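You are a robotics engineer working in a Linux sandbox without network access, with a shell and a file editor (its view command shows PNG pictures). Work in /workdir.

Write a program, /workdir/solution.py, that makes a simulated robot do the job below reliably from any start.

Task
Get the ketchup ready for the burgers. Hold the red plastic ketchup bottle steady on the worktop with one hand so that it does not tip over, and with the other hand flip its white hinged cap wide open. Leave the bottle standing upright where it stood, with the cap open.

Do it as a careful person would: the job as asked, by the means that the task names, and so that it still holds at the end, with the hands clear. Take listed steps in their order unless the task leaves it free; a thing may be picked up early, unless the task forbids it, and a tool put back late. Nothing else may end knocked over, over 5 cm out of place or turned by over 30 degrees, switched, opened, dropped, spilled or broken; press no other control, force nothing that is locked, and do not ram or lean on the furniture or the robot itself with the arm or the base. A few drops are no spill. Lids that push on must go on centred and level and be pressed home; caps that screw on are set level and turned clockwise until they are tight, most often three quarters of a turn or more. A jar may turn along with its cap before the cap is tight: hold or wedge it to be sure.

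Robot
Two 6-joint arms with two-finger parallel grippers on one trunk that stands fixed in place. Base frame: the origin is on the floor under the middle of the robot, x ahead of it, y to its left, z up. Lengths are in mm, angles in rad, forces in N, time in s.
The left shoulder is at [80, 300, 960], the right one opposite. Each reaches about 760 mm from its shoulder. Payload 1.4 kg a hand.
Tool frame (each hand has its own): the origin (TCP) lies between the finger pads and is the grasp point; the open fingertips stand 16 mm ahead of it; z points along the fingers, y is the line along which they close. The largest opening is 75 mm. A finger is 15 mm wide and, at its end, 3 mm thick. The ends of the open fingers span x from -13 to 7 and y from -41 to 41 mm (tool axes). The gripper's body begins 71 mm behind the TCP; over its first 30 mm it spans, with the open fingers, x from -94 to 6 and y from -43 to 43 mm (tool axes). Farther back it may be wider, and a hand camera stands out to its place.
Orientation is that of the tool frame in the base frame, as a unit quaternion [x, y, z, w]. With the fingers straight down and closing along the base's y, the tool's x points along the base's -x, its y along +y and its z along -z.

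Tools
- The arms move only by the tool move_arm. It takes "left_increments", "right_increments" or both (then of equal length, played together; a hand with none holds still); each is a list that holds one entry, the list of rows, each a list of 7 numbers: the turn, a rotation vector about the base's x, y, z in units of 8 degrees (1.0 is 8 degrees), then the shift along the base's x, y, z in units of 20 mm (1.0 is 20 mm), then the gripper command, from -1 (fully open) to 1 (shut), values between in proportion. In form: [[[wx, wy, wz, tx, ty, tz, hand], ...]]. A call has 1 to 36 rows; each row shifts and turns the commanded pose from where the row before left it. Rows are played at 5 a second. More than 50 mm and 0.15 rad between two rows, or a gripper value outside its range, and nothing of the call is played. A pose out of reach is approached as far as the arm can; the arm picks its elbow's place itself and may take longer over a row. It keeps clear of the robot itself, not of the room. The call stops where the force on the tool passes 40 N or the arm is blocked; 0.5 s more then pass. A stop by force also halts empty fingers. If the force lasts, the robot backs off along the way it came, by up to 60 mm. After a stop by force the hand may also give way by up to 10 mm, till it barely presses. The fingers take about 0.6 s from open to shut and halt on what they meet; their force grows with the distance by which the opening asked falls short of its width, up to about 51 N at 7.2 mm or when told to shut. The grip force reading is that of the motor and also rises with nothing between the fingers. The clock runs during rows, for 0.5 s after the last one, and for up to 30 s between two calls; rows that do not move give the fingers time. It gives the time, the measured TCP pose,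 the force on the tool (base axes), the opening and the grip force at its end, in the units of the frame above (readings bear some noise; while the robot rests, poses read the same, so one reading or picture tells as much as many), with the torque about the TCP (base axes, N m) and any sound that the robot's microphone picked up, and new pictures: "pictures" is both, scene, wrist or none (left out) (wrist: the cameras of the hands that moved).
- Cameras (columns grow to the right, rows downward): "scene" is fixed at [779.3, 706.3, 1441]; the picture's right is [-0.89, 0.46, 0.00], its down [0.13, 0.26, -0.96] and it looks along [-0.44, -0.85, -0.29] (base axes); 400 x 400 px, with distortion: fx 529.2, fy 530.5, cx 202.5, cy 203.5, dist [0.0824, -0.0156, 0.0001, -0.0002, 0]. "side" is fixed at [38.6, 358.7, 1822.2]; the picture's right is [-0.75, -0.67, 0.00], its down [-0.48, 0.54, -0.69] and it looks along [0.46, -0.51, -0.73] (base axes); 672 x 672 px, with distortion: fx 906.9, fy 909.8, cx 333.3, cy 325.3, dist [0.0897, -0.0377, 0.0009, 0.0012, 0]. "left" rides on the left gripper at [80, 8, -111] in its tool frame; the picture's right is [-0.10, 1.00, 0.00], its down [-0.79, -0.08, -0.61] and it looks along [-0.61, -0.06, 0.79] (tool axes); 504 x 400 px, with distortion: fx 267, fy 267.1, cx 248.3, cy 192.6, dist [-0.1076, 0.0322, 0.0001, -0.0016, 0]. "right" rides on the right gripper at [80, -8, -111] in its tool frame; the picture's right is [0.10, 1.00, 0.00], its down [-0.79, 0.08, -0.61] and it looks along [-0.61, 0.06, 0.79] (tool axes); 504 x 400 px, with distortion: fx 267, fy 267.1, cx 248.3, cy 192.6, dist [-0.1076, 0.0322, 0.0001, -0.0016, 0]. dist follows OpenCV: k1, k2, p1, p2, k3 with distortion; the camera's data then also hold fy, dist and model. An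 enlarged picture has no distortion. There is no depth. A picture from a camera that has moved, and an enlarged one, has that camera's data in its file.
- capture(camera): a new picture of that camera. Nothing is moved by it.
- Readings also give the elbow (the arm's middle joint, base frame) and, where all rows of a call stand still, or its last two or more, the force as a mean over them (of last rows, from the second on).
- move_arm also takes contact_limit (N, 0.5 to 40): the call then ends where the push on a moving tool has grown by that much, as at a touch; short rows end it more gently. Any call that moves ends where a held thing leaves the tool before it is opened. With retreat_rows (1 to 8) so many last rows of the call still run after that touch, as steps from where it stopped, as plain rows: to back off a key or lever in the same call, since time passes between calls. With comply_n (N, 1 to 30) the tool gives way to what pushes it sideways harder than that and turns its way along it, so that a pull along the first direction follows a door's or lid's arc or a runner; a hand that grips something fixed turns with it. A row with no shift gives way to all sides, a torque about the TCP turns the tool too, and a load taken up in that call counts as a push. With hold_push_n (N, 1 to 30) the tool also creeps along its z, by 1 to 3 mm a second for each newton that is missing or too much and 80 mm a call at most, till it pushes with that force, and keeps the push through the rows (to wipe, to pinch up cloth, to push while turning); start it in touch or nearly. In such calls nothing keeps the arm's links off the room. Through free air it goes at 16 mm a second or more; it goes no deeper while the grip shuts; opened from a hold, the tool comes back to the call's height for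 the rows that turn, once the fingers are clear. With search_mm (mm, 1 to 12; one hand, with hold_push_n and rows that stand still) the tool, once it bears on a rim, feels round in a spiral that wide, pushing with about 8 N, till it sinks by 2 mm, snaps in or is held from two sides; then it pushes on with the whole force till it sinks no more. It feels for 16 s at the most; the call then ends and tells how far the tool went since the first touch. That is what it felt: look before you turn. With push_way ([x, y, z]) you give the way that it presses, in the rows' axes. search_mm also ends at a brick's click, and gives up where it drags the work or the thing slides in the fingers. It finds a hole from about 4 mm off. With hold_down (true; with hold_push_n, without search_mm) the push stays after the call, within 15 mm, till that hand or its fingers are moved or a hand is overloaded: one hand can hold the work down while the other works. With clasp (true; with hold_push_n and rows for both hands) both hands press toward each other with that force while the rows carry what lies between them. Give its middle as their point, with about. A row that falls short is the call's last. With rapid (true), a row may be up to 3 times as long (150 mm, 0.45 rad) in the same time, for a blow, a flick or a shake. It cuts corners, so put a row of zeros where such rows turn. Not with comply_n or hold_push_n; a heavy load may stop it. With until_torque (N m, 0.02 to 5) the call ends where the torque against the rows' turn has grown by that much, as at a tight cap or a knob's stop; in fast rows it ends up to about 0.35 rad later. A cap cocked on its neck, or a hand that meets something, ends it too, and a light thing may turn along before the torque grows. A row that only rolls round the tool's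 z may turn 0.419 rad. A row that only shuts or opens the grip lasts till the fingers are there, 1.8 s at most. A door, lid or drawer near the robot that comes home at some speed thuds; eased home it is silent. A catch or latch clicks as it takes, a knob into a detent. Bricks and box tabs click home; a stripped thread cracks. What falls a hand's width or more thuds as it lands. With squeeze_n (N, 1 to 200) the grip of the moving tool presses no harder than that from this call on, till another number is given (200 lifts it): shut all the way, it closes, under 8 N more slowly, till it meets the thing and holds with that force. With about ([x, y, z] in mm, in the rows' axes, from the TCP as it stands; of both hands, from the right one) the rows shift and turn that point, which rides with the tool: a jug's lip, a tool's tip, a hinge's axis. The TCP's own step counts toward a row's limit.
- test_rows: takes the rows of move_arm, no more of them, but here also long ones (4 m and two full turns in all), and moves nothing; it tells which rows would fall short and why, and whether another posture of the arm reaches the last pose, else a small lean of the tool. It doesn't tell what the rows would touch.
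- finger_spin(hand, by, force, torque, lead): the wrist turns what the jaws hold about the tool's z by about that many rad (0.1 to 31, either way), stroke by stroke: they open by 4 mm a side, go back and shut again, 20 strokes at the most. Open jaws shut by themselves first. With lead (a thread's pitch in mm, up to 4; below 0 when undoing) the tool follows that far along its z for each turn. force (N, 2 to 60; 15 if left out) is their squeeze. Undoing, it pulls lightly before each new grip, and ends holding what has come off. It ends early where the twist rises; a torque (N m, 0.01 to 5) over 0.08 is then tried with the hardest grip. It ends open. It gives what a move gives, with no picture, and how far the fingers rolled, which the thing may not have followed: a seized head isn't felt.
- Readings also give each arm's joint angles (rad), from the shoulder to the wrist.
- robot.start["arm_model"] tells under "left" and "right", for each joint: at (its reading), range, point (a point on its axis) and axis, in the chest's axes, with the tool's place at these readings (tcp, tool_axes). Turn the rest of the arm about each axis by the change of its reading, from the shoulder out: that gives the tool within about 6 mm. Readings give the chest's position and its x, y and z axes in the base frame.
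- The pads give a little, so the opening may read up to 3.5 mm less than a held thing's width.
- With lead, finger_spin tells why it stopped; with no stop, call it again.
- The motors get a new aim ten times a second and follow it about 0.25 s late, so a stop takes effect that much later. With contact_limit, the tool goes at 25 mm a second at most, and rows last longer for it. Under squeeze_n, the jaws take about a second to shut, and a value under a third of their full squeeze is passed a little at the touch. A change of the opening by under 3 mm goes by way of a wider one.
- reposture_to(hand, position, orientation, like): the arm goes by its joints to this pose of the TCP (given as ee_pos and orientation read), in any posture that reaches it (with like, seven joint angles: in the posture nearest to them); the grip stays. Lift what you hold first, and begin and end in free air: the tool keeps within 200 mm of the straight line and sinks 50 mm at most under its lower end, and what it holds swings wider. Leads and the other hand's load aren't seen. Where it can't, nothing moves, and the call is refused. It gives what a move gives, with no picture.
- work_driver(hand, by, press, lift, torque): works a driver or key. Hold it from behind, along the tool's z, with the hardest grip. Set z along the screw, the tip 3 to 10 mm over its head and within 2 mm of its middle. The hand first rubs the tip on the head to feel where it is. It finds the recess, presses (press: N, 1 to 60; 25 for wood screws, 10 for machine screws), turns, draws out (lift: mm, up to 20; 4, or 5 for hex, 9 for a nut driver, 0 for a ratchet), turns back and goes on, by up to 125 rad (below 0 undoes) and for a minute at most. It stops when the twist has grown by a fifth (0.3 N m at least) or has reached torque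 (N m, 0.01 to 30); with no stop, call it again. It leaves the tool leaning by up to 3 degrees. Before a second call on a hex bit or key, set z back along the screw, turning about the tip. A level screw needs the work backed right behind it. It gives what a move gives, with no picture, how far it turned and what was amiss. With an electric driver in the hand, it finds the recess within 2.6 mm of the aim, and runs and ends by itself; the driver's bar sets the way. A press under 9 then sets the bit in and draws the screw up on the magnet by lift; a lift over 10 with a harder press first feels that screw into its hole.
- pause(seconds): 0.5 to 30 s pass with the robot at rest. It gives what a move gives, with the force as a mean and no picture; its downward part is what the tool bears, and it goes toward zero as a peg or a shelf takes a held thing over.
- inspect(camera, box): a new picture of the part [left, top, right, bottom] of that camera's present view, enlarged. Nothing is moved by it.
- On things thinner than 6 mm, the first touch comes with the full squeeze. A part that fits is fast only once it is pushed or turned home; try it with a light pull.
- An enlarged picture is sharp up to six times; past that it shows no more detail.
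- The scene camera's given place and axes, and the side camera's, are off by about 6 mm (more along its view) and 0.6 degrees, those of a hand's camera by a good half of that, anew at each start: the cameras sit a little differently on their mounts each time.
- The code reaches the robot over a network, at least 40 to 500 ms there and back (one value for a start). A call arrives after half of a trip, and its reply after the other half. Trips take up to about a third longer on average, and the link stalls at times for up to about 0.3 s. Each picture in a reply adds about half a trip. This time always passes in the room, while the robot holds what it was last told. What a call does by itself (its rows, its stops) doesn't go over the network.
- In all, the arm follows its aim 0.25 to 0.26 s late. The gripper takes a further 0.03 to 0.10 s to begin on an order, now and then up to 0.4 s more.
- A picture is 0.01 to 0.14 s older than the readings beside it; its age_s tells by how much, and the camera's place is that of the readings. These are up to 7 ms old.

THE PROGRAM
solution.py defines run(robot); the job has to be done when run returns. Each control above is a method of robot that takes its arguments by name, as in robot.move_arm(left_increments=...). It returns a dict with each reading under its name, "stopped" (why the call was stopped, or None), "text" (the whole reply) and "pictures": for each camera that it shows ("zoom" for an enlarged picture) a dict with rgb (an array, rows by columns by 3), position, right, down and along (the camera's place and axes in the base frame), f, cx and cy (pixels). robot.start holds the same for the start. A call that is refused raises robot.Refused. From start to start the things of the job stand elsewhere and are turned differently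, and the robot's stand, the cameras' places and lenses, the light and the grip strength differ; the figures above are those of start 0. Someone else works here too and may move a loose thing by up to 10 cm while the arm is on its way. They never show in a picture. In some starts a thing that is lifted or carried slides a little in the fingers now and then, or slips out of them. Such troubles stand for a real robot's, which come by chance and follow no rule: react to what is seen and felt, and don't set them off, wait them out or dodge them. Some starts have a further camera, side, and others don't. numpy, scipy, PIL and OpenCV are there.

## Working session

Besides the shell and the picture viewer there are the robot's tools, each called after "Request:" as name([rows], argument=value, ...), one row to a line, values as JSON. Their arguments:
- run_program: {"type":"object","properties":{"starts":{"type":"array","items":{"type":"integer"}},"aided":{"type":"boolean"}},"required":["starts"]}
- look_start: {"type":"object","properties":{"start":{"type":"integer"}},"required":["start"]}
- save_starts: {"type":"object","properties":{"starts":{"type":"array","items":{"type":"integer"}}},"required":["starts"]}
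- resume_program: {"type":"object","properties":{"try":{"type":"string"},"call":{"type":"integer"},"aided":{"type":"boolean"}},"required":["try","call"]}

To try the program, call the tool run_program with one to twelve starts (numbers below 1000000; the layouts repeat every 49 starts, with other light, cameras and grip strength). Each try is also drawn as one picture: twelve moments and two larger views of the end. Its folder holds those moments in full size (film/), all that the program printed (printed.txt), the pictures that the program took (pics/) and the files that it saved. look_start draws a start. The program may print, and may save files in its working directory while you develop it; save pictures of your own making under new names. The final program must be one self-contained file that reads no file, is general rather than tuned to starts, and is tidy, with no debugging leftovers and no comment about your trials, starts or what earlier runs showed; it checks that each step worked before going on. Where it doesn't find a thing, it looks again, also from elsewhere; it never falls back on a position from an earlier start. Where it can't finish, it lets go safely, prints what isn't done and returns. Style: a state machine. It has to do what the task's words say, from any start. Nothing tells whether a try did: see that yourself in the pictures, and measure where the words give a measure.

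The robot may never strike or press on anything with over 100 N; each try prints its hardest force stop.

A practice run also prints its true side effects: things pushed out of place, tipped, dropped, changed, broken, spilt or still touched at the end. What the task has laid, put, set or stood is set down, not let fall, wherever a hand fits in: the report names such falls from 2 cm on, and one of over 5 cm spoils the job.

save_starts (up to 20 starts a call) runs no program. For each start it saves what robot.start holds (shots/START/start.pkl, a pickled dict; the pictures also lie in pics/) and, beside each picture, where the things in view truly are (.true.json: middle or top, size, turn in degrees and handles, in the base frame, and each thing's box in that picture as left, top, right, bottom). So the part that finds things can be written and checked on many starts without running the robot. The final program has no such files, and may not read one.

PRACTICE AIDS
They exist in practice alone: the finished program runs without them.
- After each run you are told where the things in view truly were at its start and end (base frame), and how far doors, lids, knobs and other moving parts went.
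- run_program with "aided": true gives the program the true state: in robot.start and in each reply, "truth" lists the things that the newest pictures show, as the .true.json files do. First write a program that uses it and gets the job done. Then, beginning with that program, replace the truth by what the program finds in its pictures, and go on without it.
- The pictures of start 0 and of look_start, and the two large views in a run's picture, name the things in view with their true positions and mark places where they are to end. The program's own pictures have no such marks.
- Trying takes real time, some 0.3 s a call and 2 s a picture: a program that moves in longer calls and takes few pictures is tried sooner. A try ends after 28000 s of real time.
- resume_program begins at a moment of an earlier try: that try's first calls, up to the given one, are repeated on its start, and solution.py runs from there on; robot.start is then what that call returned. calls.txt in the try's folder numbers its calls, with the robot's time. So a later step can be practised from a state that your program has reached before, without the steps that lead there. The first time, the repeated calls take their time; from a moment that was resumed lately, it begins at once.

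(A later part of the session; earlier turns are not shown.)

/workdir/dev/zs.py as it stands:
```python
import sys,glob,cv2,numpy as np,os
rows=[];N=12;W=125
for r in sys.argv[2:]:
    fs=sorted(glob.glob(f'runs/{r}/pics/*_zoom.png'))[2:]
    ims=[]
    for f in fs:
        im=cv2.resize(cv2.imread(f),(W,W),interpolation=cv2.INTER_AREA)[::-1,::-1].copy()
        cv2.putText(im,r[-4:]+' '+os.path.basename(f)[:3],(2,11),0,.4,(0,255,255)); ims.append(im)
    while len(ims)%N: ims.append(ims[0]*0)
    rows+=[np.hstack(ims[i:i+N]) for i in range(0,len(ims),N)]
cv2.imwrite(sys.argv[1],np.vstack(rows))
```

View /workdir/dev/m.png

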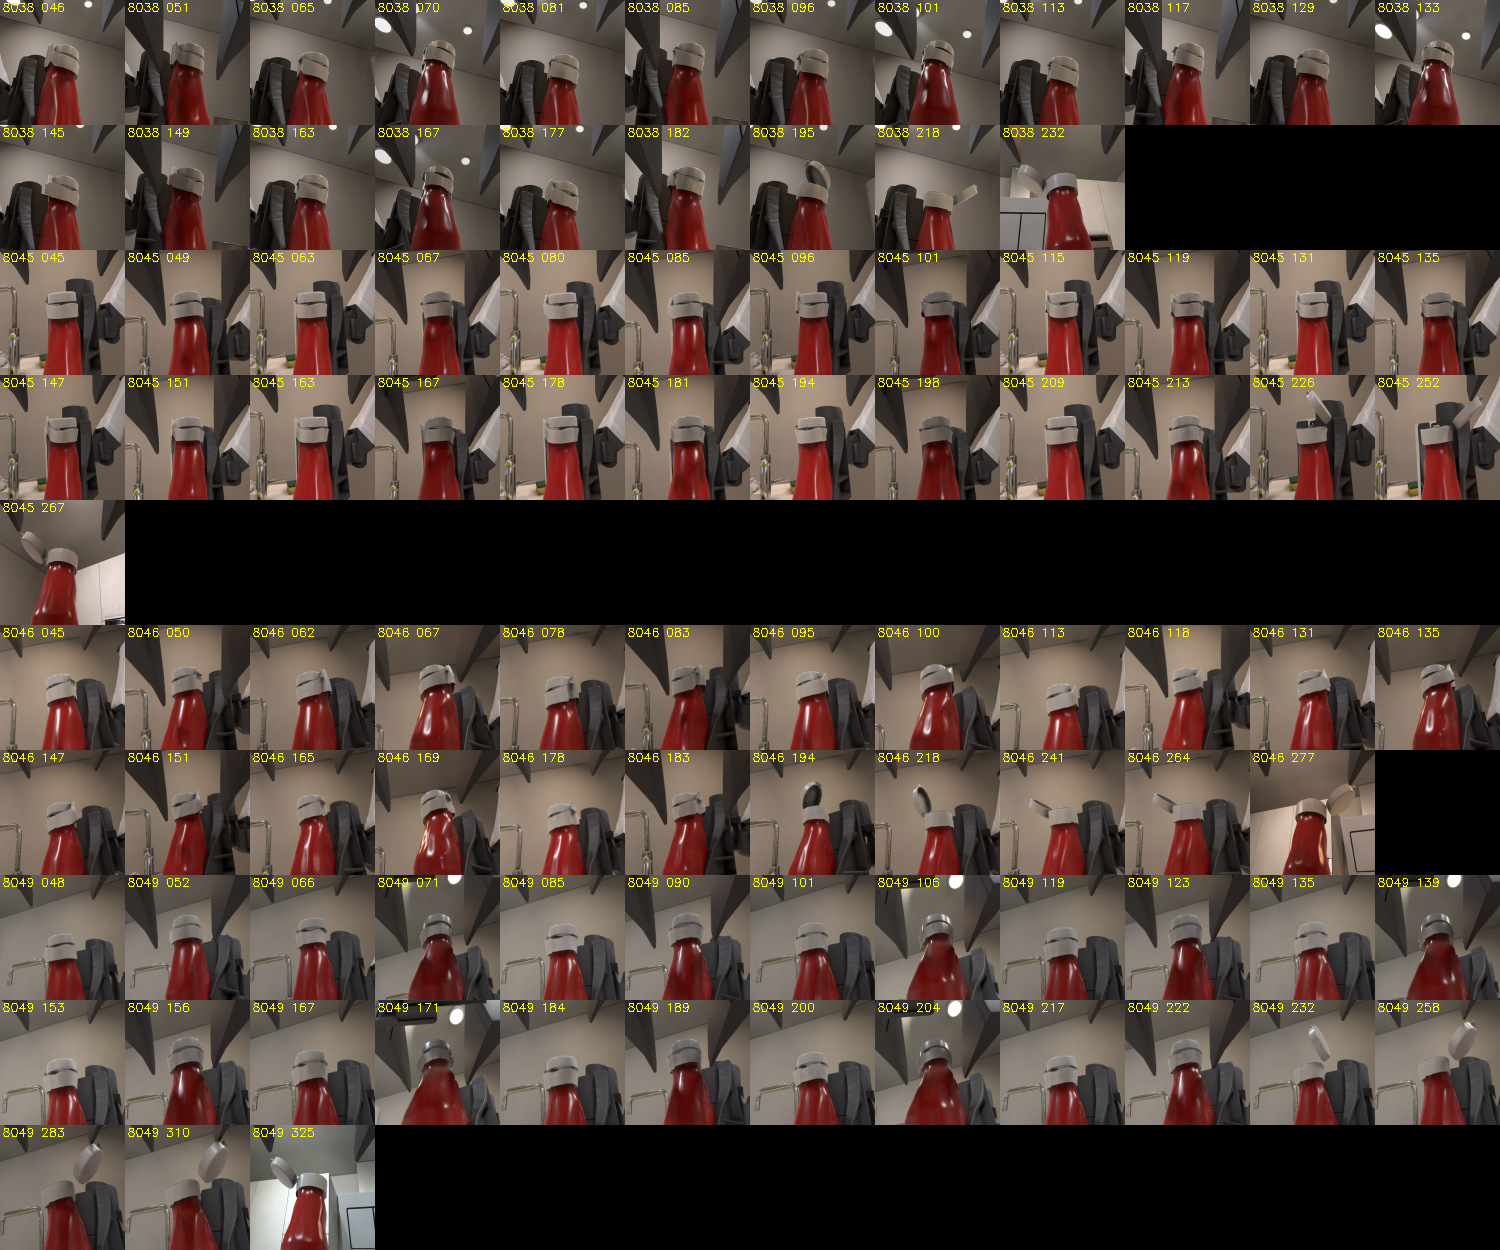

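View /workdir/dev/m2.png

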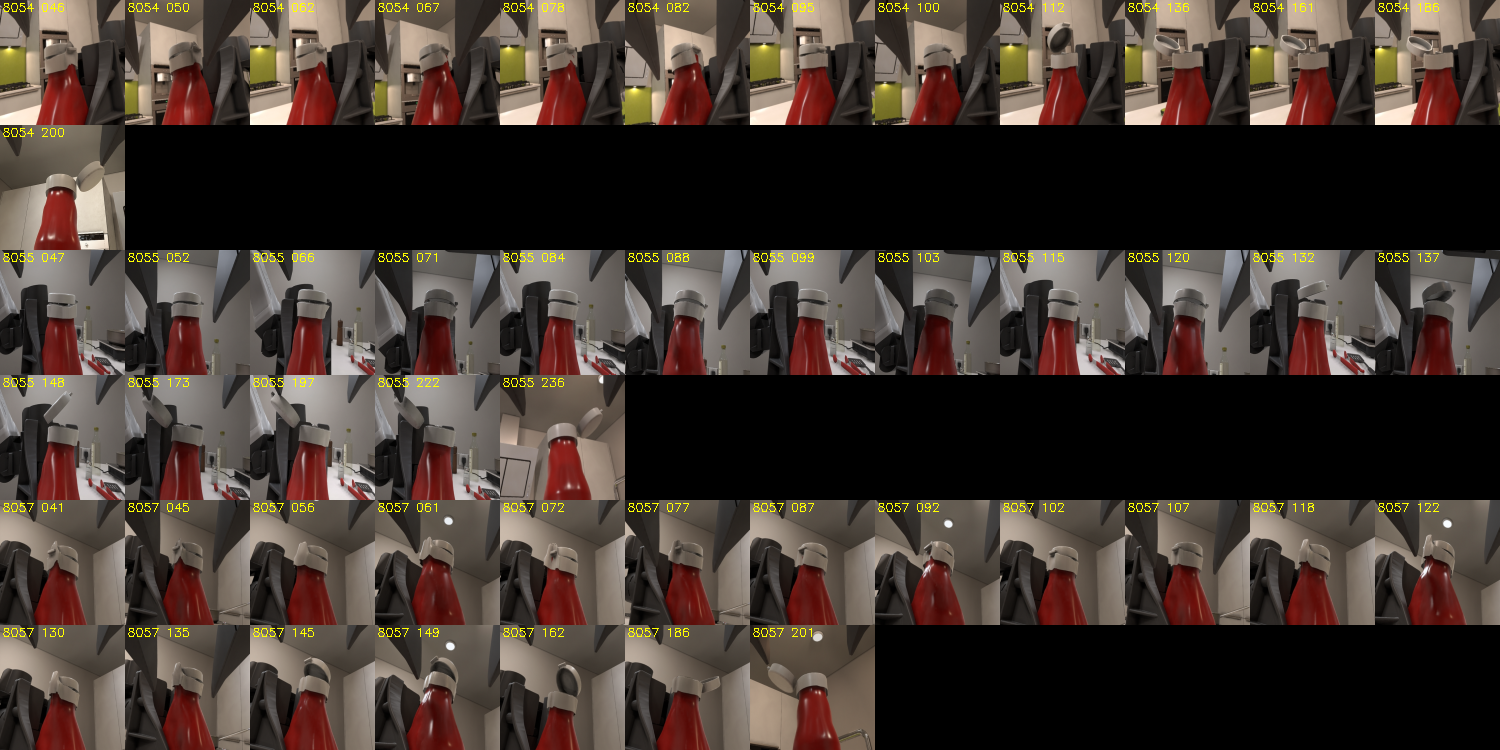

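Request:
run_program(starts=[8059,8060,8061,8062,8063,8064,8065,8066,8067,8068,8069,8070])

```text
start 8059: the program ran to its end; ended at 111 s after 103 calls; force stops 0; side effects: none; picture: runs/106_start8059/film.png
truly, at the start (base frame, mm): tomato ketchup bottle middle [520.0, 55.0, 1008.0], turned 1.0 degrees; tomato ketchup bottle flip lid middle [520.0, 55.0, 1110.0], turned to -0.0 degrees (shut 0.0, open 150.0); kitchen roll middle [478.0, -417.0, 1025.0], turned -60.0 degrees; dish brush middle [450.0, -625.0, 930.0], turned -78.0 degrees; bun top middle [731.0, 282.0, 931.0]; serving platter middle [732.0, 225.0, 920.0], turned -90.0 degrees; tongs middle [668.0, 566.0, 925.0], turned 92.0 degrees; bun top middle [731.0, 169.0, 931.0]
truly, at the end (base frame, mm): tomato ketchup bottle middle [520.0, 59.0, 1010.0]; tomato ketchup bottle flip lid middle [519.0, 98.0, 1113.0], turned to 150.0 degrees (shut 0.0, open 150.0); kitchen roll middle [478.0, -417.0, 1025.0], turned -60.0 degrees
truly, parts that move: tomato ketchup bottle flip lid turns from 0 (shut) to 150 (open) degrees: -0 at the start, -0 to 150 on the way, 150 at the end
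Done: the bottle stands in place, its cap about 147 degrees open.

start 8060: the program ran to its end; ended at 98 s after 104 calls; force stops 1, the hardest at 40 N; side effects: none; picture: runs/106_start8060/film.png
truly, at the start (base frame, mm): tomato ketchup bottle middle [597.0, 168.0, 1008.0], turned -114.0 degrees; tomato ketchup bottle flip lid middle [597.0, 168.0, 1110.0], turned to -0.0 degrees (shut 0.0, open 150.0); kitchen roll middle [528.0, -367.0, 1025.0], turned -60.0 degrees; dish brush middle [500.0, -575.0, 930.0], turned -78.0 degrees
truly, at the end (base frame, mm): tomato ketchup bottle middle [593.0, 169.0, 1010.0]; tomato ketchup bottle flip lid middle [631.0, 155.0, 1113.0], turned to 150.0 degrees (shut 0.0, open 150.0); kitchen roll middle [528.0, -367.0, 1025.0], turned -60.0 degrees
truly, parts that move: tomato ketchup bottle flip lid turns from 0 (shut) to 150 (open) degrees: -0 at the start, -0 to 150 on the way, 150 at the end
Done: the bottle stands in place, its cap about 147 degrees open.

start 8061: the program ran to its end; ended at 105 s after 99 calls; force stops 0; side effects: none; picture: runs/106_start8061/film.png
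truly, at the start (base frame, mm): tomato ketchup bottle middle [526.0, 9.0, 1008.0], turned 49.0 degrees; tomato ketchup bottle flip lid middle [526.0, 9.0, 1110.0], turned to -0.0 degrees (shut 0.0, open 150.0); kitchen roll middle [578.0, -417.0, 1025.0], turned -60.0 degrees; dish brush middle [550.0, -625.0, 930.0], turned -78.0 degrees; bun top middle [831.0, 282.0, 931.0]; serving platter middle [832.0, 225.0, 920.0], turned -90.0 degrees
truly, at the end (base frame, mm): tomato ketchup bottle middle [520.0, 14.0, 1010.0]; tomato ketchup bottle flip lid middle [490.0, 40.0, 1113.0], turned to 150.0 degrees (shut 0.0, open 150.0); kitchen roll middle [578.0, -417.0, 1025.0], turned -60.0 degrees
truly, parts that move: tomato ketchup bottle flip lid turns from 0 (shut) to 150 (open) degrees: -0 at the start, -0 to 150 on the way, 150 at the end
Done: the bottle stands in place, its cap about 150 degrees open.

start 8062: the program ran to its end; ended at 102 s after 99 calls; force stops 0; side effects: none; picture: runs/106_start8062/film.png
truly, at the start (base frame, mm): tomato ketchup bottle middle [561.0, 55.0, 1008.0], turned -53.0 degrees; tomato ketchup bottle flip lid middle [561.0, 55.0, 1110.0], turned to -0.0 degrees (shut 0.0, open 150.0); kitchen roll middle [478.0, -417.0, 1025.0], turned -60.0 degrees; bun top middle [731.0, 282.0, 931.0]; serving platter middle [732.0, 225.0, 920.0], turned -90.0 degrees; tongs middle [668.0, 566.0, 925.0], turned 92.0 degrees; bun top middle [731.0, 169.0, 931.0]
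truly, at the end (base frame, mm): tomato ketchup bottle middle [560.0, 55.0, 1010.0]; tomato ketchup bottle flip lid middle [593.0, 77.0, 1113.0], turned to 150.0 degrees (shut 0.0, open 150.0); kitchen roll middle [478.0, -417.0, 1025.0], turned -60.0 degrees
truly, parts that move: tomato ketchup bottle flip lid turns from 0 (shut) to 150 (open) degrees: -0 at the start, -0 to 150 on the way, 150 at the end
Done: the bottle stands in place, its cap about 150 degrees open.

start 8063: the program ran to its end; ended at 85 s after 86 calls; force stops 1, the hardest at 40 N; side effects: none; picture: runs/106_start8063/film.png
truly, at the start (base frame, mm): tomato ketchup bottle middle [494.0, -28.0, 1008.0], turned -10.0 degrees; tomato ketchup bottle flip lid middle [494.0, -28.0, 1110.0], turned to -0.0 degrees (shut 0.0, open 150.0); kitchen roll middle [478.0, -417.0, 1025.0], turned -60.0 degrees; bun top middle [731.0, 282.0, 931.0]; serving platter middle [732.0, 225.0, 920.0], turned -90.0 degrees; tongs middle [668.0, 566.0, 925.0], turned 92.0 degrees; bun top middle [731.0, 169.0, 931.0]
truly, at the end (base frame, mm): tomato ketchup bottle middle [500.0, -23.0, 1010.0]; tomato ketchup bottle flip lid middle [506.0, 16.0, 1113.0], turned to 150.0 degrees (shut 0.0, open 150.0); kitchen roll middle [478.0, -417.0, 1025.0], turned -60.0 degrees
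truly, parts that move: tomato ketchup bottle flip lid turns from 0 (shut) to 150 (open) degrees: -0 at the start, -0 to 150 on the way, 150 at the end
Done: the bottle stands in place, its cap about 150 degrees open.

start 8064: the program ran to its end; ended at 118 s after 106 calls; force stops 0; side effects: none; picture: runs/106_start8064/film.png
truly, at the start (base frame, mm): tomato ketchup bottle middle [497.0, -63.0, 1008.0], turned 114.0 degrees; tomato ketchup bottle flip lid middle [497.0, -63.0, 1110.0], turned to -0.0 degrees (shut 0.0, open 150.0); kitchen roll middle [478.0, -417.0, 1025.0], turned -60.0 degrees; dish brush middle [450.0, -625.0, 930.0], turned -78.0 degrees
truly, at the end (base frame, mm): tomato ketchup bottle middle [495.0, -67.0, 1010.0]; tomato ketchup bottle flip lid middle [458.0, -81.0, 1113.0], turned to 150.0 degrees (shut 0.0, open 150.0); kitchen roll middle [478.0, -417.0, 1025.0], turned -60.0 degrees
truly, parts that move: tomato ketchup bottle flip lid turns from 0 (shut) to 150 (open) degrees: -0 at the start, -0 to 150 on the way, 150 at the end
Done: the bottle stands in place, its cap about 150 degrees open.

start 8065: the program ran to its end; ended at 93 s after 85 calls; force stops 1, the hardest at 40 N; side effects: none; picture: runs/106_start8065/film.png
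truly, at the start (base frame, mm): tomato ketchup bottle middle [472.0, -105.0, 1008.0], turned 159.0 degrees; tomato ketchup bottle flip lid middle [472.0, -105.0, 1110.0], turned to -0.0 degrees (shut 0.0, open 150.0); kitchen roll middle [478.0, -467.0, 1025.0], turned -60.0 degrees; tongs middle [668.0, 516.0, 925.0], turned 92.0 degrees; dish brush middle [450.0, -675.0, 930.0], turned -78.0 degrees; bun top middle [731.0, 232.0, 931.0]; serving platter middle [732.0, 175.0, 920.0], turned -90.0 degrees
truly, at the end (base frame, mm): tomato ketchup bottle middle [473.0, -116.0, 1010.0]; tomato ketchup bottle flip lid middle [456.0, -151.0, 1113.0], turned to 150.0 degrees (shut 0.0, open 150.0); kitchen roll middle [478.0, -467.0, 1025.0], turned -60.0 degrees
truly, parts that move: tomato ketchup bottle flip lid turns from 0 (shut) to 150 (open) degrees: -0 at the start, -0 to 150 on the way, 150 at the end
Done: the bottle stands in place, its cap about 150 degrees open.

start 8066: the program ran to its end; ended at 175 s after 144 calls; force stops 0; side effects: none; picture: runs/106_start8066/film.png
truly, at the start (base frame, mm): tomato ketchup bottle middle [519.0, 96.0, 1008.0], turned 44.0 degrees; tomato ketchup bottle flip lid middle [519.0, 96.0, 1110.0], turned to -0.0 degrees (shut 0.0, open 150.0); kitchen roll middle [478.0, -417.0, 1025.0], turned -60.0 degrees; dish brush middle [450.0, -625.0, 930.0], turned -78.0 degrees; bun top middle [731.0, 282.0, 931.0]; serving platter middle [732.0, 225.0, 920.0], turned -90.0 degrees; bun top middle [731.0, 169.0, 931.0]; tongs middle [668.0, 566.0, 925.0], turned 92.0 degrees
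truly, at the end (base frame, mm): tomato ketchup bottle middle [501.0, 89.0, 1010.0]; tomato ketchup bottle flip lid middle [465.0, 104.0, 1113.0], turned to 150.0 degrees (shut 0.0, open 150.0); kitchen roll middle [478.0, -417.0, 1025.0], turned -60.0 degrees
truly, parts that move: tomato ketchup bottle flip lid turns from 0 (shut) to 150 (open) degrees: -0 at the start, -0 to 150 on the way, 150 at the end
Done: the bottle stands in place, its cap about 150 degrees open.

start 8067: the program ran to its end; ended at 101 s after 102 calls; force stops 0; side effects: none; picture: runs/106_start8067/film.png
truly, at the start (base frame, mm): tomato ketchup bottle middle [619.0, -71.0, 1008.0], turned -143.0 degrees; tomato ketchup bottle flip lid middle [619.0, -71.0, 1110.0], turned to -0.0 degrees (shut 0.0, open 150.0); kitchen roll middle [528.0, -467.0, 1025.0], turned -60.0 degrees
truly, at the end (base frame, mm): tomato ketchup bottle middle [625.0, -79.0, 1010.0]; tomato ketchup bottle flip lid middle [643.0, -114.0, 1113.0], turned to 150.0 degrees (shut 0.0, open 150.0); kitchen roll middle [528.0, -467.0, 1025.0], turned -60.0 degrees
truly, parts that move: tomato ketchup bottle flip lid turns from 0 (shut) to 150 (open) degrees: -0 at the start, -0 to 150 on the way, 150 at the end
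Done: the bottle stands in place, its cap about 150 degrees open.

start 8068: the program ran to its end; ended at 101 s after 88 calls; force stops 0; side effects: none; picture: runs/106_start8068/film.png
truly, at the start (base frame, mm): tomato ketchup bottle middle [573.0, 62.0, 1008.0], turned 85.0 degrees; tomato ketchup bottle flip lid middle [573.0, 62.0, 1110.0], turned to -0.0 degrees (shut 0.0, open 150.0); kitchen roll middle [528.0, -417.0, 1025.0], turned -60.0 degrees; dish brush middle [500.0, -625.0, 930.0], turned -78.0 degrees
truly, at the end (base frame, mm): tomato ketchup bottle middle [569.0, 57.0, 1010.0]; tomato ketchup bottle flip lid middle [529.0, 55.0, 1113.0], turned to 150.0 degrees (shut 0.0, open 150.0); kitchen roll middle [528.0, -417.0, 1025.0], turned -60.0 degrees
truly, parts that move: tomato ketchup bottle flip lid turns from 0 (shut) to 150 (open) degrees: -0 at the start, -0 to 150 on the way, 150 at the end
Done: the bottle stands in place, its cap about 150 degrees open.

start 8069: the program ran to its end; ended at 394 s after 453 calls; force stops 2, the hardest at 40 N; side effects: ketchup tipped; ketchup was pushed out of place; picture: runs/106_start8069/film.png
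truly, at the start (base frame, mm): tomato ketchup bottle middle [561.0, 7.0, 1008.0], turned -129.0 degrees; tomato ketchup bottle flip lid middle [561.0, 7.0, 1110.0], turned to -0.0 degrees (shut 0.0, open 150.0); kitchen roll middle [478.0, -417.0, 1025.0], turned -60.0 degrees; dish brush middle [450.0, -625.0, 930.0], turned -78.0 degrees; bun top middle [731.0, 282.0, 931.0]; serving platter middle [732.0, 225.0, 920.0], turned -90.0 degrees; bun top middle [731.0, 169.0, 931.0]
truly, at the end (base frame, mm): tomato ketchup bottle middle [441.0, 95.0, 934.0]; tomato ketchup bottle flip lid middle [357.0, 159.0, 971.0], turned to 149.9 degrees (shut 0.0, open 150.0); kitchen roll middle [478.0, -417.0, 1025.0], turned -60.0 degrees
truly, parts that move: tomato ketchup bottle flip lid turns from 0 (shut) to 150 (open) degrees: -0 at the start, -0.1 to 150 on the way, 149.9 at the end
Not done: the bottle is not seen standing upright.

start 8070: the program ran to its end; ended at 86 s after 87 calls; force stops 0; side effects: none; picture: runs/106_start8070/film.png
truly, at the start (base frame, mm): tomato ketchup bottle middle [504.0, -17.0, 1008.0], turned -127.0 degrees; tomato ketchup bottle flip lid middle [504.0, -17.0, 1110.0], turned to -0.0 degrees (shut 0.0, open 150.0); kitchen roll middle [428.0, -417.0, 1025.0], turned -60.0 degrees; dish brush middle [400.0, -625.0, 930.0], turned -78.0 degrees; washing-up liquid middle [410.0, -800.0, 979.0], turned -90.0 degrees; washing-up liquid pump middle [420.0, -800.0, 1079.0], slid to -0.0 (shut 0.0, open 13.0); bun top middle [681.0, 282.0, 931.0]; sponge middle [550.0, -680.0, 926.0]; serving platter middle [682.0, 225.0, 920.0], turned -90.0 degrees; bun top middle [681.0, 169.0, 931.0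]; tongs middle [618.0, 566.0, 925.0], turned 92.0 degrees; tap lever middle [654.0, -595.0, 965.0], turned to -0.0 degrees (shut 0.0, open 50.0)
truly, at the end (base frame, mm): tomato ketchup bottle middle [510.0, -21.0, 1010.0]; tomato ketchup bottle flip lid middle [537.0, -49.0, 1113.0], turned to 150.0 degrees (shut 0.0, open 150.0); kitchen roll middle [428.0, -417.0, 1025.0], turned -60.0 degrees
truly, parts that move: tomato ketchup bottle flip lid turns from 0 (shut) to 150 (open) degrees: -0 at the start, -0 to 150 on the way, 150 at the end; washing-up liquid pump slides from 0 (shut) to 13 (open) mm: -0 at the start, -0 to -0 on the way, -0 at the end; tap lever turns from 0 (shut) to 50 (open) degrees: -0 at the start, -0 to -0 on the way, -0 at the end
Done: the bottle stands in place, its cap about 150 degrees open.
```

Request:
run_program(starts=[8071,8072,8073,8074,8075,8076,8077,8078,8079,8080,8081,8082])

```text
start 8071: the program ran to its end; ended at 171 s after 143 calls; force stops 1, the hardest at 40 N; side effects: none; picture: runs/107_start8071/film.png
truly, at the start (base frame, mm): tomato ketchup bottle middle [600.0, -94.0, 1008.0], turned -28.0 degrees; tomato ketchup bottle flip lid middle [600.0, -94.0, 1110.0], turned to -0.0 degrees (shut 0.0, open 150.0); kitchen roll middle [478.0, -417.0, 1025.0], turned -60.0 degrees; bun top middle [731.0, 282.0, 931.0]; serving platter middle [732.0, 225.0, 920.0], turned -90.0 degrees; tongs middle [668.0, 566.0, 925.0], turned 92.0 degrees; bun top middle [731.0, 169.0, 931.0]
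truly, at the end (base frame, mm): tomato ketchup bottle middle [597.0, -82.0, 1010.0]; tomato ketchup bottle flip lid middle [608.0, -44.0, 1113.0], turned to 150.0 degrees (shut 0.0, open 150.0); kitchen roll middle [478.0, -417.0, 1025.0], turned -60.0 degrees
truly, parts that move: tomato ketchup bottle flip lid turns from 0 (shut) to 150 (open) degrees: -0 at the start, -0 to 150 on the way, 150 at the end; tap spout turns from -35 (shut) to 35 (open) degrees: 0 at the start, 0 to 0 on the way, 0 at the end
Done: the bottle stands in place, its cap about 147 degrees open.

start 8072: the program ran to its end; ended at 95 s after 84 calls; force stops 0; side effects: none; picture: runs/107_start8072/film.png
truly, at the start (base frame, mm): tomato ketchup bottle middle [456.0, -41.0, 1008.0], turned -50.0 degrees; tomato ketchup bottle flip lid middle [456.0, -41.0, 1110.0], turned to -0.0 degrees (shut 0.0, open 150.0); kitchen roll middle [478.0, -417.0, 1025.0], turned -60.0 degrees; bun top middle [731.0, 282.0, 931.0]; serving platter middle [732.0, 225.0, 920.0], turned -90.0 degrees; tongs middle [668.0, 566.0, 925.0], turned 92.0 degrees; bun top middle [731.0, 169.0, 931.0]
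truly, at the end (base frame, mm): tomato ketchup bottle middle [463.0, -38.0, 1010.0]; tomato ketchup bottle flip lid middle [493.0, -12.0, 1113.0], turned to 150.0 degrees (shut 0.0, open 150.0); kitchen roll middle [478.0, -417.0, 1025.0], turned -60.0 degrees
truly, parts that move: tomato ketchup bottle flip lid turns from 0 (shut) to 150 (open) degrees: -0 at the start, -0 to 150 on the way, 150 at the end
Done: the bottle stands in place, its cap about 150 degrees open.

start 8073: the program ran to its end; ended at 95 s after 91 calls; force stops 0; side effects: none; picture: runs/107_start8073/film.png
truly, at the start (base frame, mm): tomato ketchup bottle middle [514.0, 63.0, 1008.0], turned 79.0 degrees; tomato ketchup bottle flip lid middle [514.0, 63.0, 1110.0], turned to -0.0 degrees (shut 0.0, open 150.0); kitchen roll middle [428.0, -367.0, 1025.0], turned -60.0 degrees; dish brush middle [400.0, -575.0, 930.0], turned -78.0 degrees; washing-up liquid middle [410.0, -750.0, 979.0], turned -90.0 degrees; washing-up liquid pump middle [420.0, -750.0, 1079.0], slid to -0.0 (shut 0.0, open 13.0); sponge middle [550.0, -630.0, 926.0]; serving platter middle [682.0, 275.0, 920.0], turned -90.0 degrees; bun top middle [681.0, 219.0, 931.0]; tap lever middle [654.0, -545.0, 965.0], turned to -0.0 degrees (shut 0.0, open 50.0)
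truly, at the end (base frame, mm): tomato ketchup bottle middle [506.0, 64.0, 1010.0]; tomato ketchup bottle flip lid middle [467.0, 68.0, 1113.0], turned to 150.0 degrees (shut 0.0, open 150.0); kitchen roll middle [428.0, -367.0, 1025.0], turned -60.0 degrees
truly, parts that move: tomato ketchup bottle flip lid turns from 0 (shut) to 150 (open) degrees: -0 at the start, -0 to 150 on the way, 150 at the end; washing-up liquid pump slides from 0 (shut) to 13 (open) mm: -0 at the start, -0 to -0 on the way, -0 at the end; tap lever turns from 0 (shut) to 50 (open) degrees: -0 at the start, -0 to -0 on the way, -0 at the end
Done: the bottle stands in place, its cap about 150 degrees open.

start 8074: the program ran to its end; ended at 117 s after 89 calls; force stops 0; side effects: none; picture: runs/107_start8074/film.png
truly, at the start (base frame, mm): tomato ketchup bottle middle [505.0, -4.0, 1008.0], turned 141.0 degrees; tomato ketchup bottle flip lid middle [505.0, -4.0, 1110.0], turned to -0.0 degrees (shut 0.0, open 150.0); kitchen roll middle [378.0, -417.0, 1025.0], turned -60.0 degrees; mayonnaise tub middle [778.0, -197.0, 946.0], turned -90.0 degrees; pale chopping board middle [791.0, -268.0, 911.0], turned -89.0 degrees; chopping board middle [795.0, -271.0, 920.0], turned -88.0 degrees; tap lever middle [604.0, -595.0, 965.0], turned to -0.0 degrees (shut 0.0, open 50.0); bun top middle [631.0, 282.0, 931.0]; tap spout middle [709.0, -535.0, 1183.0], turned to 0.0 degrees (shut -35.0, open 35.0); serving platter middle [632.0, 225.0, 920.0], turned -90.0 degrees; bun top middle [631.0, 169.0, 931.0]; tongs middle [568.0, 566.0, 925.0], turned 92.0 degrees; sponge middle [500.0, -680.0, 926.0]
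truly, at the end (base frame, mm): tomato ketchup bottle middle [504.0, 0.0, 1010.0]; tomato ketchup bottle flip lid middle [480.0, -31.0, 1113.0], turned to 150.0 degrees (shut 0.0, open 150.0); kitchen roll middle [376.0, -417.0, 1025.0], turned -58.0 degrees; bun top middle [631.0, 169.0, 931.0]; serving platter middle [632.0, 225.0, 920.0], turned -90.0 degrees; bun top middle [631.0, 282.0, 931.0]
truly, parts that move: tomato ketchup bottle flip lid turns from 0 (shut) to 150 (open) degrees: -0 at the start, -0 to 150 on the way, 150 at the end; tap lever turns from 0 (shut) to 50 (open) degrees: -0 at the start, -0 to -0 on the way, -0 at the end; tap spout turns from -35 (shut) to 35 (open) degrees: 0 at the start, 0 to 0 on the way, 0 at the end
Done: the bottle stands in place, its cap about 150 degrees open.

start 8075: the program ran to its end; ended at 96 s after 88 calls; force stops 0; side effects: none; picture: runs/107_start8075/film.png
truly, at the start (base frame, mm): tomato ketchup bottle middle [467.0, 58.0, 1008.0], turned -172.0 degrees; tomato ketchup bottle flip lid middle [467.0, 58.0, 1110.0], turned to -0.0 degrees (shut 0.0, open 150.0); kitchen roll middle [478.0, -417.0, 1025.0], turned -60.0 degrees; dish brush middle [450.0, -625.0, 930.0], turned -78.0 degrees; bun top middle [731.0, 282.0, 931.0]; serving platter middle [732.0, 225.0, 920.0], turned -90.0 degrees; tongs middle [668.0, 566.0, 925.0], turned 92.0 degrees; bun top middle [731.0, 169.0, 931.0]
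truly, at the end (base frame, mm): tomato ketchup bottle middle [456.0, 59.0, 1010.0]; tomato ketchup bottle flip lid middle [460.0, 20.0, 1113.0], turned to 150.0 degrees (shut 0.0, open 150.0); kitchen roll middle [478.0, -417.0, 1025.0], turned -60.0 degrees
truly, parts that move: tomato ketchup bottle flip lid turns from 0 (shut) to 150 (open) degrees: -0 at the start, -0 to 150 on the way, 150 at the end
Done: the bottle stands in place, its cap about 150 degrees open.

start 8076: the program ran to its end; ended at 116 s after 98 calls; force stops 0; side effects: none; picture: runs/107_start8076/film.png
truly, at the start (base frame, mm): tomato ketchup bottle middle [542.0, 142.0, 1008.0], turned -114.0 degrees; tomato ketchup bottle flip lid middle [542.0, 142.0, 1110.0], turned to -0.0 degrees (shut 0.0, open 150.0); kitchen roll middle [528.0, -417.0, 1025.0], turned -60.0 degrees; dish brush middle [500.0, -625.0, 930.0], turned -78.0 degrees
truly, at the end (base frame, mm): tomato ketchup bottle middle [553.0, 135.0, 1010.0]; tomato ketchup bottle flip lid middle [588.0, 116.0, 1113.0], turned to 150.0 degrees (shut 0.0, open 150.0); kitchen roll middle [528.0, -417.0, 1025.0], turned -60.0 degrees
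truly, parts that move: tomato ketchup bottle flip lid turns from 0 (shut) to 150 (open) degrees: -0 at the start, -0 to 150 on the way, 150 at the end
Done: the bottle stands in place, its cap about 150 degrees open.

start 8077: the program ran to its end; ended at 172 s after 128 calls; force stops 1, the hardest at 40 N; side effects: none; picture: runs/107_start8077/film.png
truly, at the start (base frame, mm): tomato ketchup bottle middle [638.0, -13.0, 1005.0], turned -119.0 degrees; tomato ketchup bottle flip lid middle [638.0, -13.0, 1108.0], turned to -0.0 degrees (shut 0.0, open 150.0); kitchen roll middle [428.0, -417.0, 1025.0], turned -60.0 degrees; dish brush middle [400.0, -625.0, 930.0], turned -78.0 degrees; washing-up liquid middle [410.0, -800.0, 979.0], turned -90.0 degrees; washing-up liquid pump middle [420.0, -800.0, 1079.0], slid to -0.0 (shut 0.0, open 13.0); bun top middle [681.0, 282.0, 931.0]; sponge middle [550.0, -680.0, 926.0]; serving platter middle [682.0, 225.0, 920.0], turned -90.0 degrees; bun top middle [681.0, 169.0, 931.0]; tongs middle [618.0, 566.0, 925.0], turned 92.0 degrees; tap lever middle [654.0, -595.0, 965.0], turned to -0.0 degrees (shut 0.0, open 50.0)
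truly, at the end (base frame, mm): tomato ketchup bottle middle [645.0, -23.0, 1007.0]; tomato ketchup bottle flip lid middle [676.0, -48.0, 1111.0], turned to 150.0 degrees (shut 0.0, open 150.0); kitchen roll middle [428.0, -417.0, 1025.0], turned -60.0 degrees
truly, parts that move: tomato ketchup bottle flip lid turns from 0 (shut) to 150 (open) degrees: -0 at the start, -0 to 150 on the way, 150 at the end; washing-up liquid pump slides from 0 (shut) to 13 (open) mm: -0 at the start, -0 to -0 on the way, -0 at the end; tap lever turns from 0 (shut) to 50 (open) degrees: -0 at the start, -0 to -0 on the way, -0 at the end
Done: the bottle stands in place, its cap about 144 degrees open.

start 8078: the program ran to its end; ended at 94 s after 97 calls; force stops 0; side effects: none; picture: runs/107_start8078/film.png
truly, at the start (base frame, mm): tomato ketchup bottle middle [520.0, -13.0, 1008.0], turned -110.0 degrees; tomato ketchup bottle flip lid middle [520.0, -13.0, 1110.0], turned to -0.0 degrees (shut 0.0, open 150.0); kitchen roll middle [478.0, -417.0, 1025.0], turned -60.0 degrees; dish brush middle [450.0, -625.0, 930.0], turned -78.0 degrees; bun top middle [731.0, 282.0, 931.0]; serving platter middle [732.0, 225.0, 920.0], turned -90.0 degrees; bun top middle [731.0, 169.0, 931.0]
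truly, at the end (base frame, mm): tomato ketchup bottle middle [519.0, -13.0, 1010.0]; tomato ketchup bottle flip lid middle [556.0, -28.0, 1113.0], turned to 150.0 degrees (shut 0.0, open 150.0); kitchen roll middle [478.0, -417.0, 1025.0], turned -60.0 degrees
truly, parts that move: tomato ketchup bottle flip lid turns from 0 (shut) to 150 (open) degrees: -0 at the start, -0 to 150 on the way, 150 at the end
Done: the bottle stands in place, its cap about 150 degrees open.

start 8079: the program ran to its end; ended at 108 s after 90 calls; force stops 0; side effects: none; picture: runs/107_start8079/film.png
truly, at the start (base frame, mm): tomato ketchup bottle middle [468.0, 19.0, 1008.0], turned -76.0 degrees; tomato ketchup bottle flip lid middle [468.0, 19.0, 1110.0], turned to -0.0 degrees (shut 0.0, open 150.0); kitchen roll middle [478.0, -417.0, 1025.0], turned -60.0 degrees; dish brush middle [450.0, -625.0, 930.0], turned -78.0 degrees; bun top middle [731.0, 282.0, 931.0]; serving platter middle [732.0, 225.0, 920.0], turned -90.0 degrees; tongs middle [668.0, 566.0, 925.0], turned 92.0 degrees; bun top middle [731.0, 169.0, 931.0]
truly, at the end (base frame, mm): tomato ketchup bottle middle [468.0, 19.0, 1010.0]; tomato ketchup bottle flip lid middle [507.0, 27.0, 1113.0], turned to 150.0 degrees (shut 0.0, open 150.0); kitchen roll middle [478.0, -417.0, 1025.0], turned -60.0 degrees
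truly, parts that move: tomato ketchup bottle flip lid turns from 0 (shut) to 150 (open) degrees: -0 at the start, -0 to 150 on the way, 150 at the end
Done: the bottle stands in place, its cap about 150 degrees open.

start 8080: the program ran to its end; ended at 77 s after 83 calls; force stops 1, the hardest at 40 N; side effects: none; picture: runs/107_start8080/film.png
truly, at the start (base frame, mm): tomato ketchup bottle middle [504.0, -130.0, 1008.0], turned 76.0 degrees; tomato ketchup bottle flip lid middle [504.0, -130.0, 1110.0], turned to -0.0 degrees (shut 0.0, open 150.0); kitchen roll middle [528.0, -467.0, 1025.0], turned -60.0 degrees
truly, at the end (base frame, mm): tomato ketchup bottle middle [504.0, -130.0, 1010.0]; tomato ketchup bottle flip lid middle [466.0, -119.0, 1113.0], turned to 150.0 degrees (shut 0.0, open 150.0); bun top middle [781.0, 119.0, 931.0]; serving platter middle [782.0, 175.0, 920.0], turned -90.0 degrees; kitchen roll middle [528.0, -467.0, 1025.0], turned -60.0 degrees; bun top middle [781.0, 232.0, 931.0]
truly, parts that move: tomato ketchup bottle flip lid turns from 0 (shut) to 150 (open) degrees: -0 at the start, -0 to 150 on the way, 150 at the end
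Done: the bottle stands in place, its cap about 150 degrees open.

start 8081: the program ran to its end; ended at 152 s after 163 calls; force stops 0; side effects: none; picture: runs/107_start8081/film.png
truly, at the start (base frame, mm): tomato ketchup bottle middle [533.0, -59.0, 1008.0], turned 110.0 degrees; tomato ketchup bottle flip lid middle [533.0, -59.0, 1110.0], turned to -0.0 degrees (shut 0.0, open 150.0); kitchen roll middle [528.0, -367.0, 1025.0], turned -60.0 degrees; dish brush middle [500.0, -575.0, 930.0], turned -78.0 degrees
truly, at the end (base frame, mm): tomato ketchup bottle middle [528.0, -61.0, 1010.0]; tomato ketchup bottle flip lid middle [499.0, -88.0, 1113.0], turned to 150.0 degrees (shut 0.0, open 150.0); kitchen roll middle [528.0, -367.0, 1025.0], turned -60.0 degrees
truly, parts that move: tomato ketchup bottle flip lid turns from 0 (shut) to 150 (open) degrees: -0 at the start, -0 to 150 on the way, 150 at the end
Done: the bottle stands in place, its cap about 159 degrees open.

start 8082: the program ran to its end; ended at 92 s after 92 calls; force stops 1, the hardest at 40 N; side effects: none; picture: runs/107_start8082/film.png
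truly, at the start (base frame, mm): tomato ketchup bottle middle [599.0, 156.0, 1008.0], turned -146.0 degrees; tomato ketchup bottle flip lid middle [599.0, 156.0, 1110.0], turned to -0.0 degrees (shut 0.0, open 150.0); kitchen roll middle [528.0, -417.0, 1025.0], turned -60.0 degrees; dish brush middle [500.0, -625.0, 930.0], turned -78.0 degrees
truly, at the end (base frame, mm): tomato ketchup bottle middle [616.0, 151.0, 1010.0]; tomato ketchup bottle flip lid middle [635.0, 116.0, 1113.0], turned to 150.0 degrees (shut 0.0, open 150.0); kitchen roll middle [528.0, -417.0, 1025.0], turned -60.0 degrees
truly, parts that move: tomato ketchup bottle flip lid turns from 0 (shut) to 150 (open) degrees: -0 at the start, -0 to 150 on the way, 150 at the end
Done: the bottle stands in place, its cap about 150 degrees open.
```

View /workdir/runs/106_start8069/film.png

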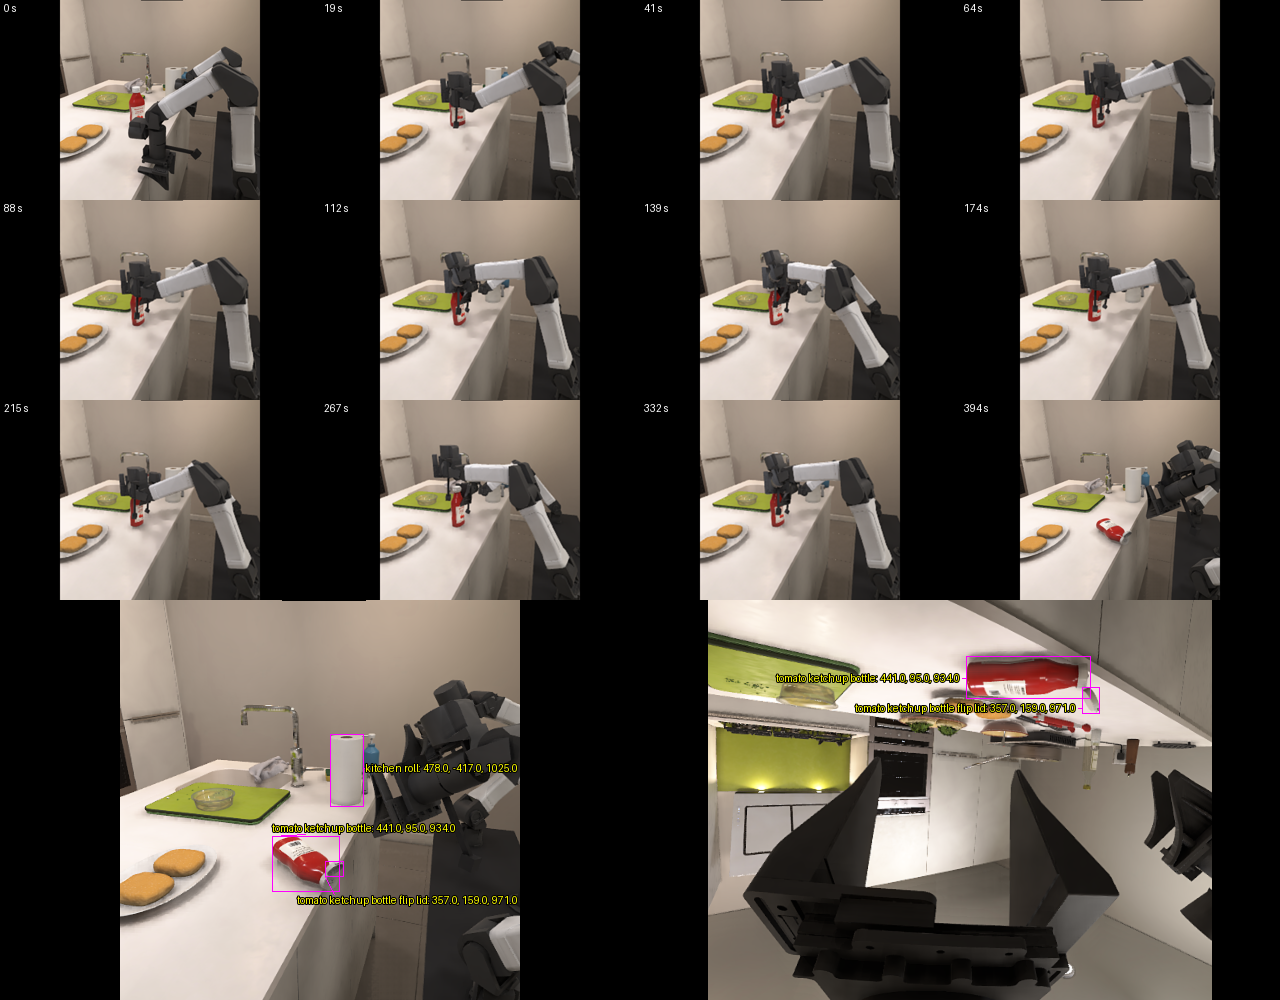

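```bash
cd /workdir && python3 dev/zs.py dev/m.png 106_start8069; ls runs/106_start8069/pics/*.png | sed 's/.*\///;s/.png//' | tr '\n' ' '; echo; grep -v "move_arm$\|capture$\|inspect$" runs/106_start8069/calls.txt | cut -c1-200
```

```text
000_left 000_right 000_scene 000_side 006_scene 008_left 009_zoom 012_right 013_zoom 015_left 018_left 021_right 024_right 026_right 029_right 044_left 045_zoom 048_left 049_zoom 059_left 060_zoom 063_left 064_zoom 075_left 076_zoom 079_left 080_zoom 091_left 092_zoom 095_left 096_zoom 105_left 106_zoom 110_left 111_zoom 121_left 122_zoom 125_left 126_zoom 136_left 137_zoom 141_left 142_zoom 151_left 152_zoom 153_left 154_zoom 158_left 159_zoom 168_left 169_zoom 170_left 171_zoom 174_left 175_zoom 188_left 189_zoom 192_left 193_zoom 202_left 203_zoom 206_left 207_zoom 216_left 217_zoom 240_left 241_zoom 244_left 245_zoom 255_left 256_zoom 259_left 260_zoom 269_left 270_zoom 273_left 274_zoom 285_left 286_zoom 289_left 290_zoom 301_left 302_zoom 306_left 307_zoom 315_left 316_zoom 319_left 320_zoom 330_left 331_zoom 334_left 335_zoom 346_left 347_zoom 350_left 351_zoom 360_left 361_zoom 364_left 365_zoom 374_left 375_zoom 378_left 379_zoom 392_left 393_zoom 394_left 395_zoom 397_left 398_zoom 403_left 404_zoom 405_left 406_zoom 409_left 410_zoom 419_left 420_zoom 423_left 424_zoom 433_left 434_zoom 437_left 438_zoom 449_left 450_zoom 451_left 452_zoom 474_left 475_zoom 480_right 484_right 486_right 487_zoom 490_right 492_right 
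```

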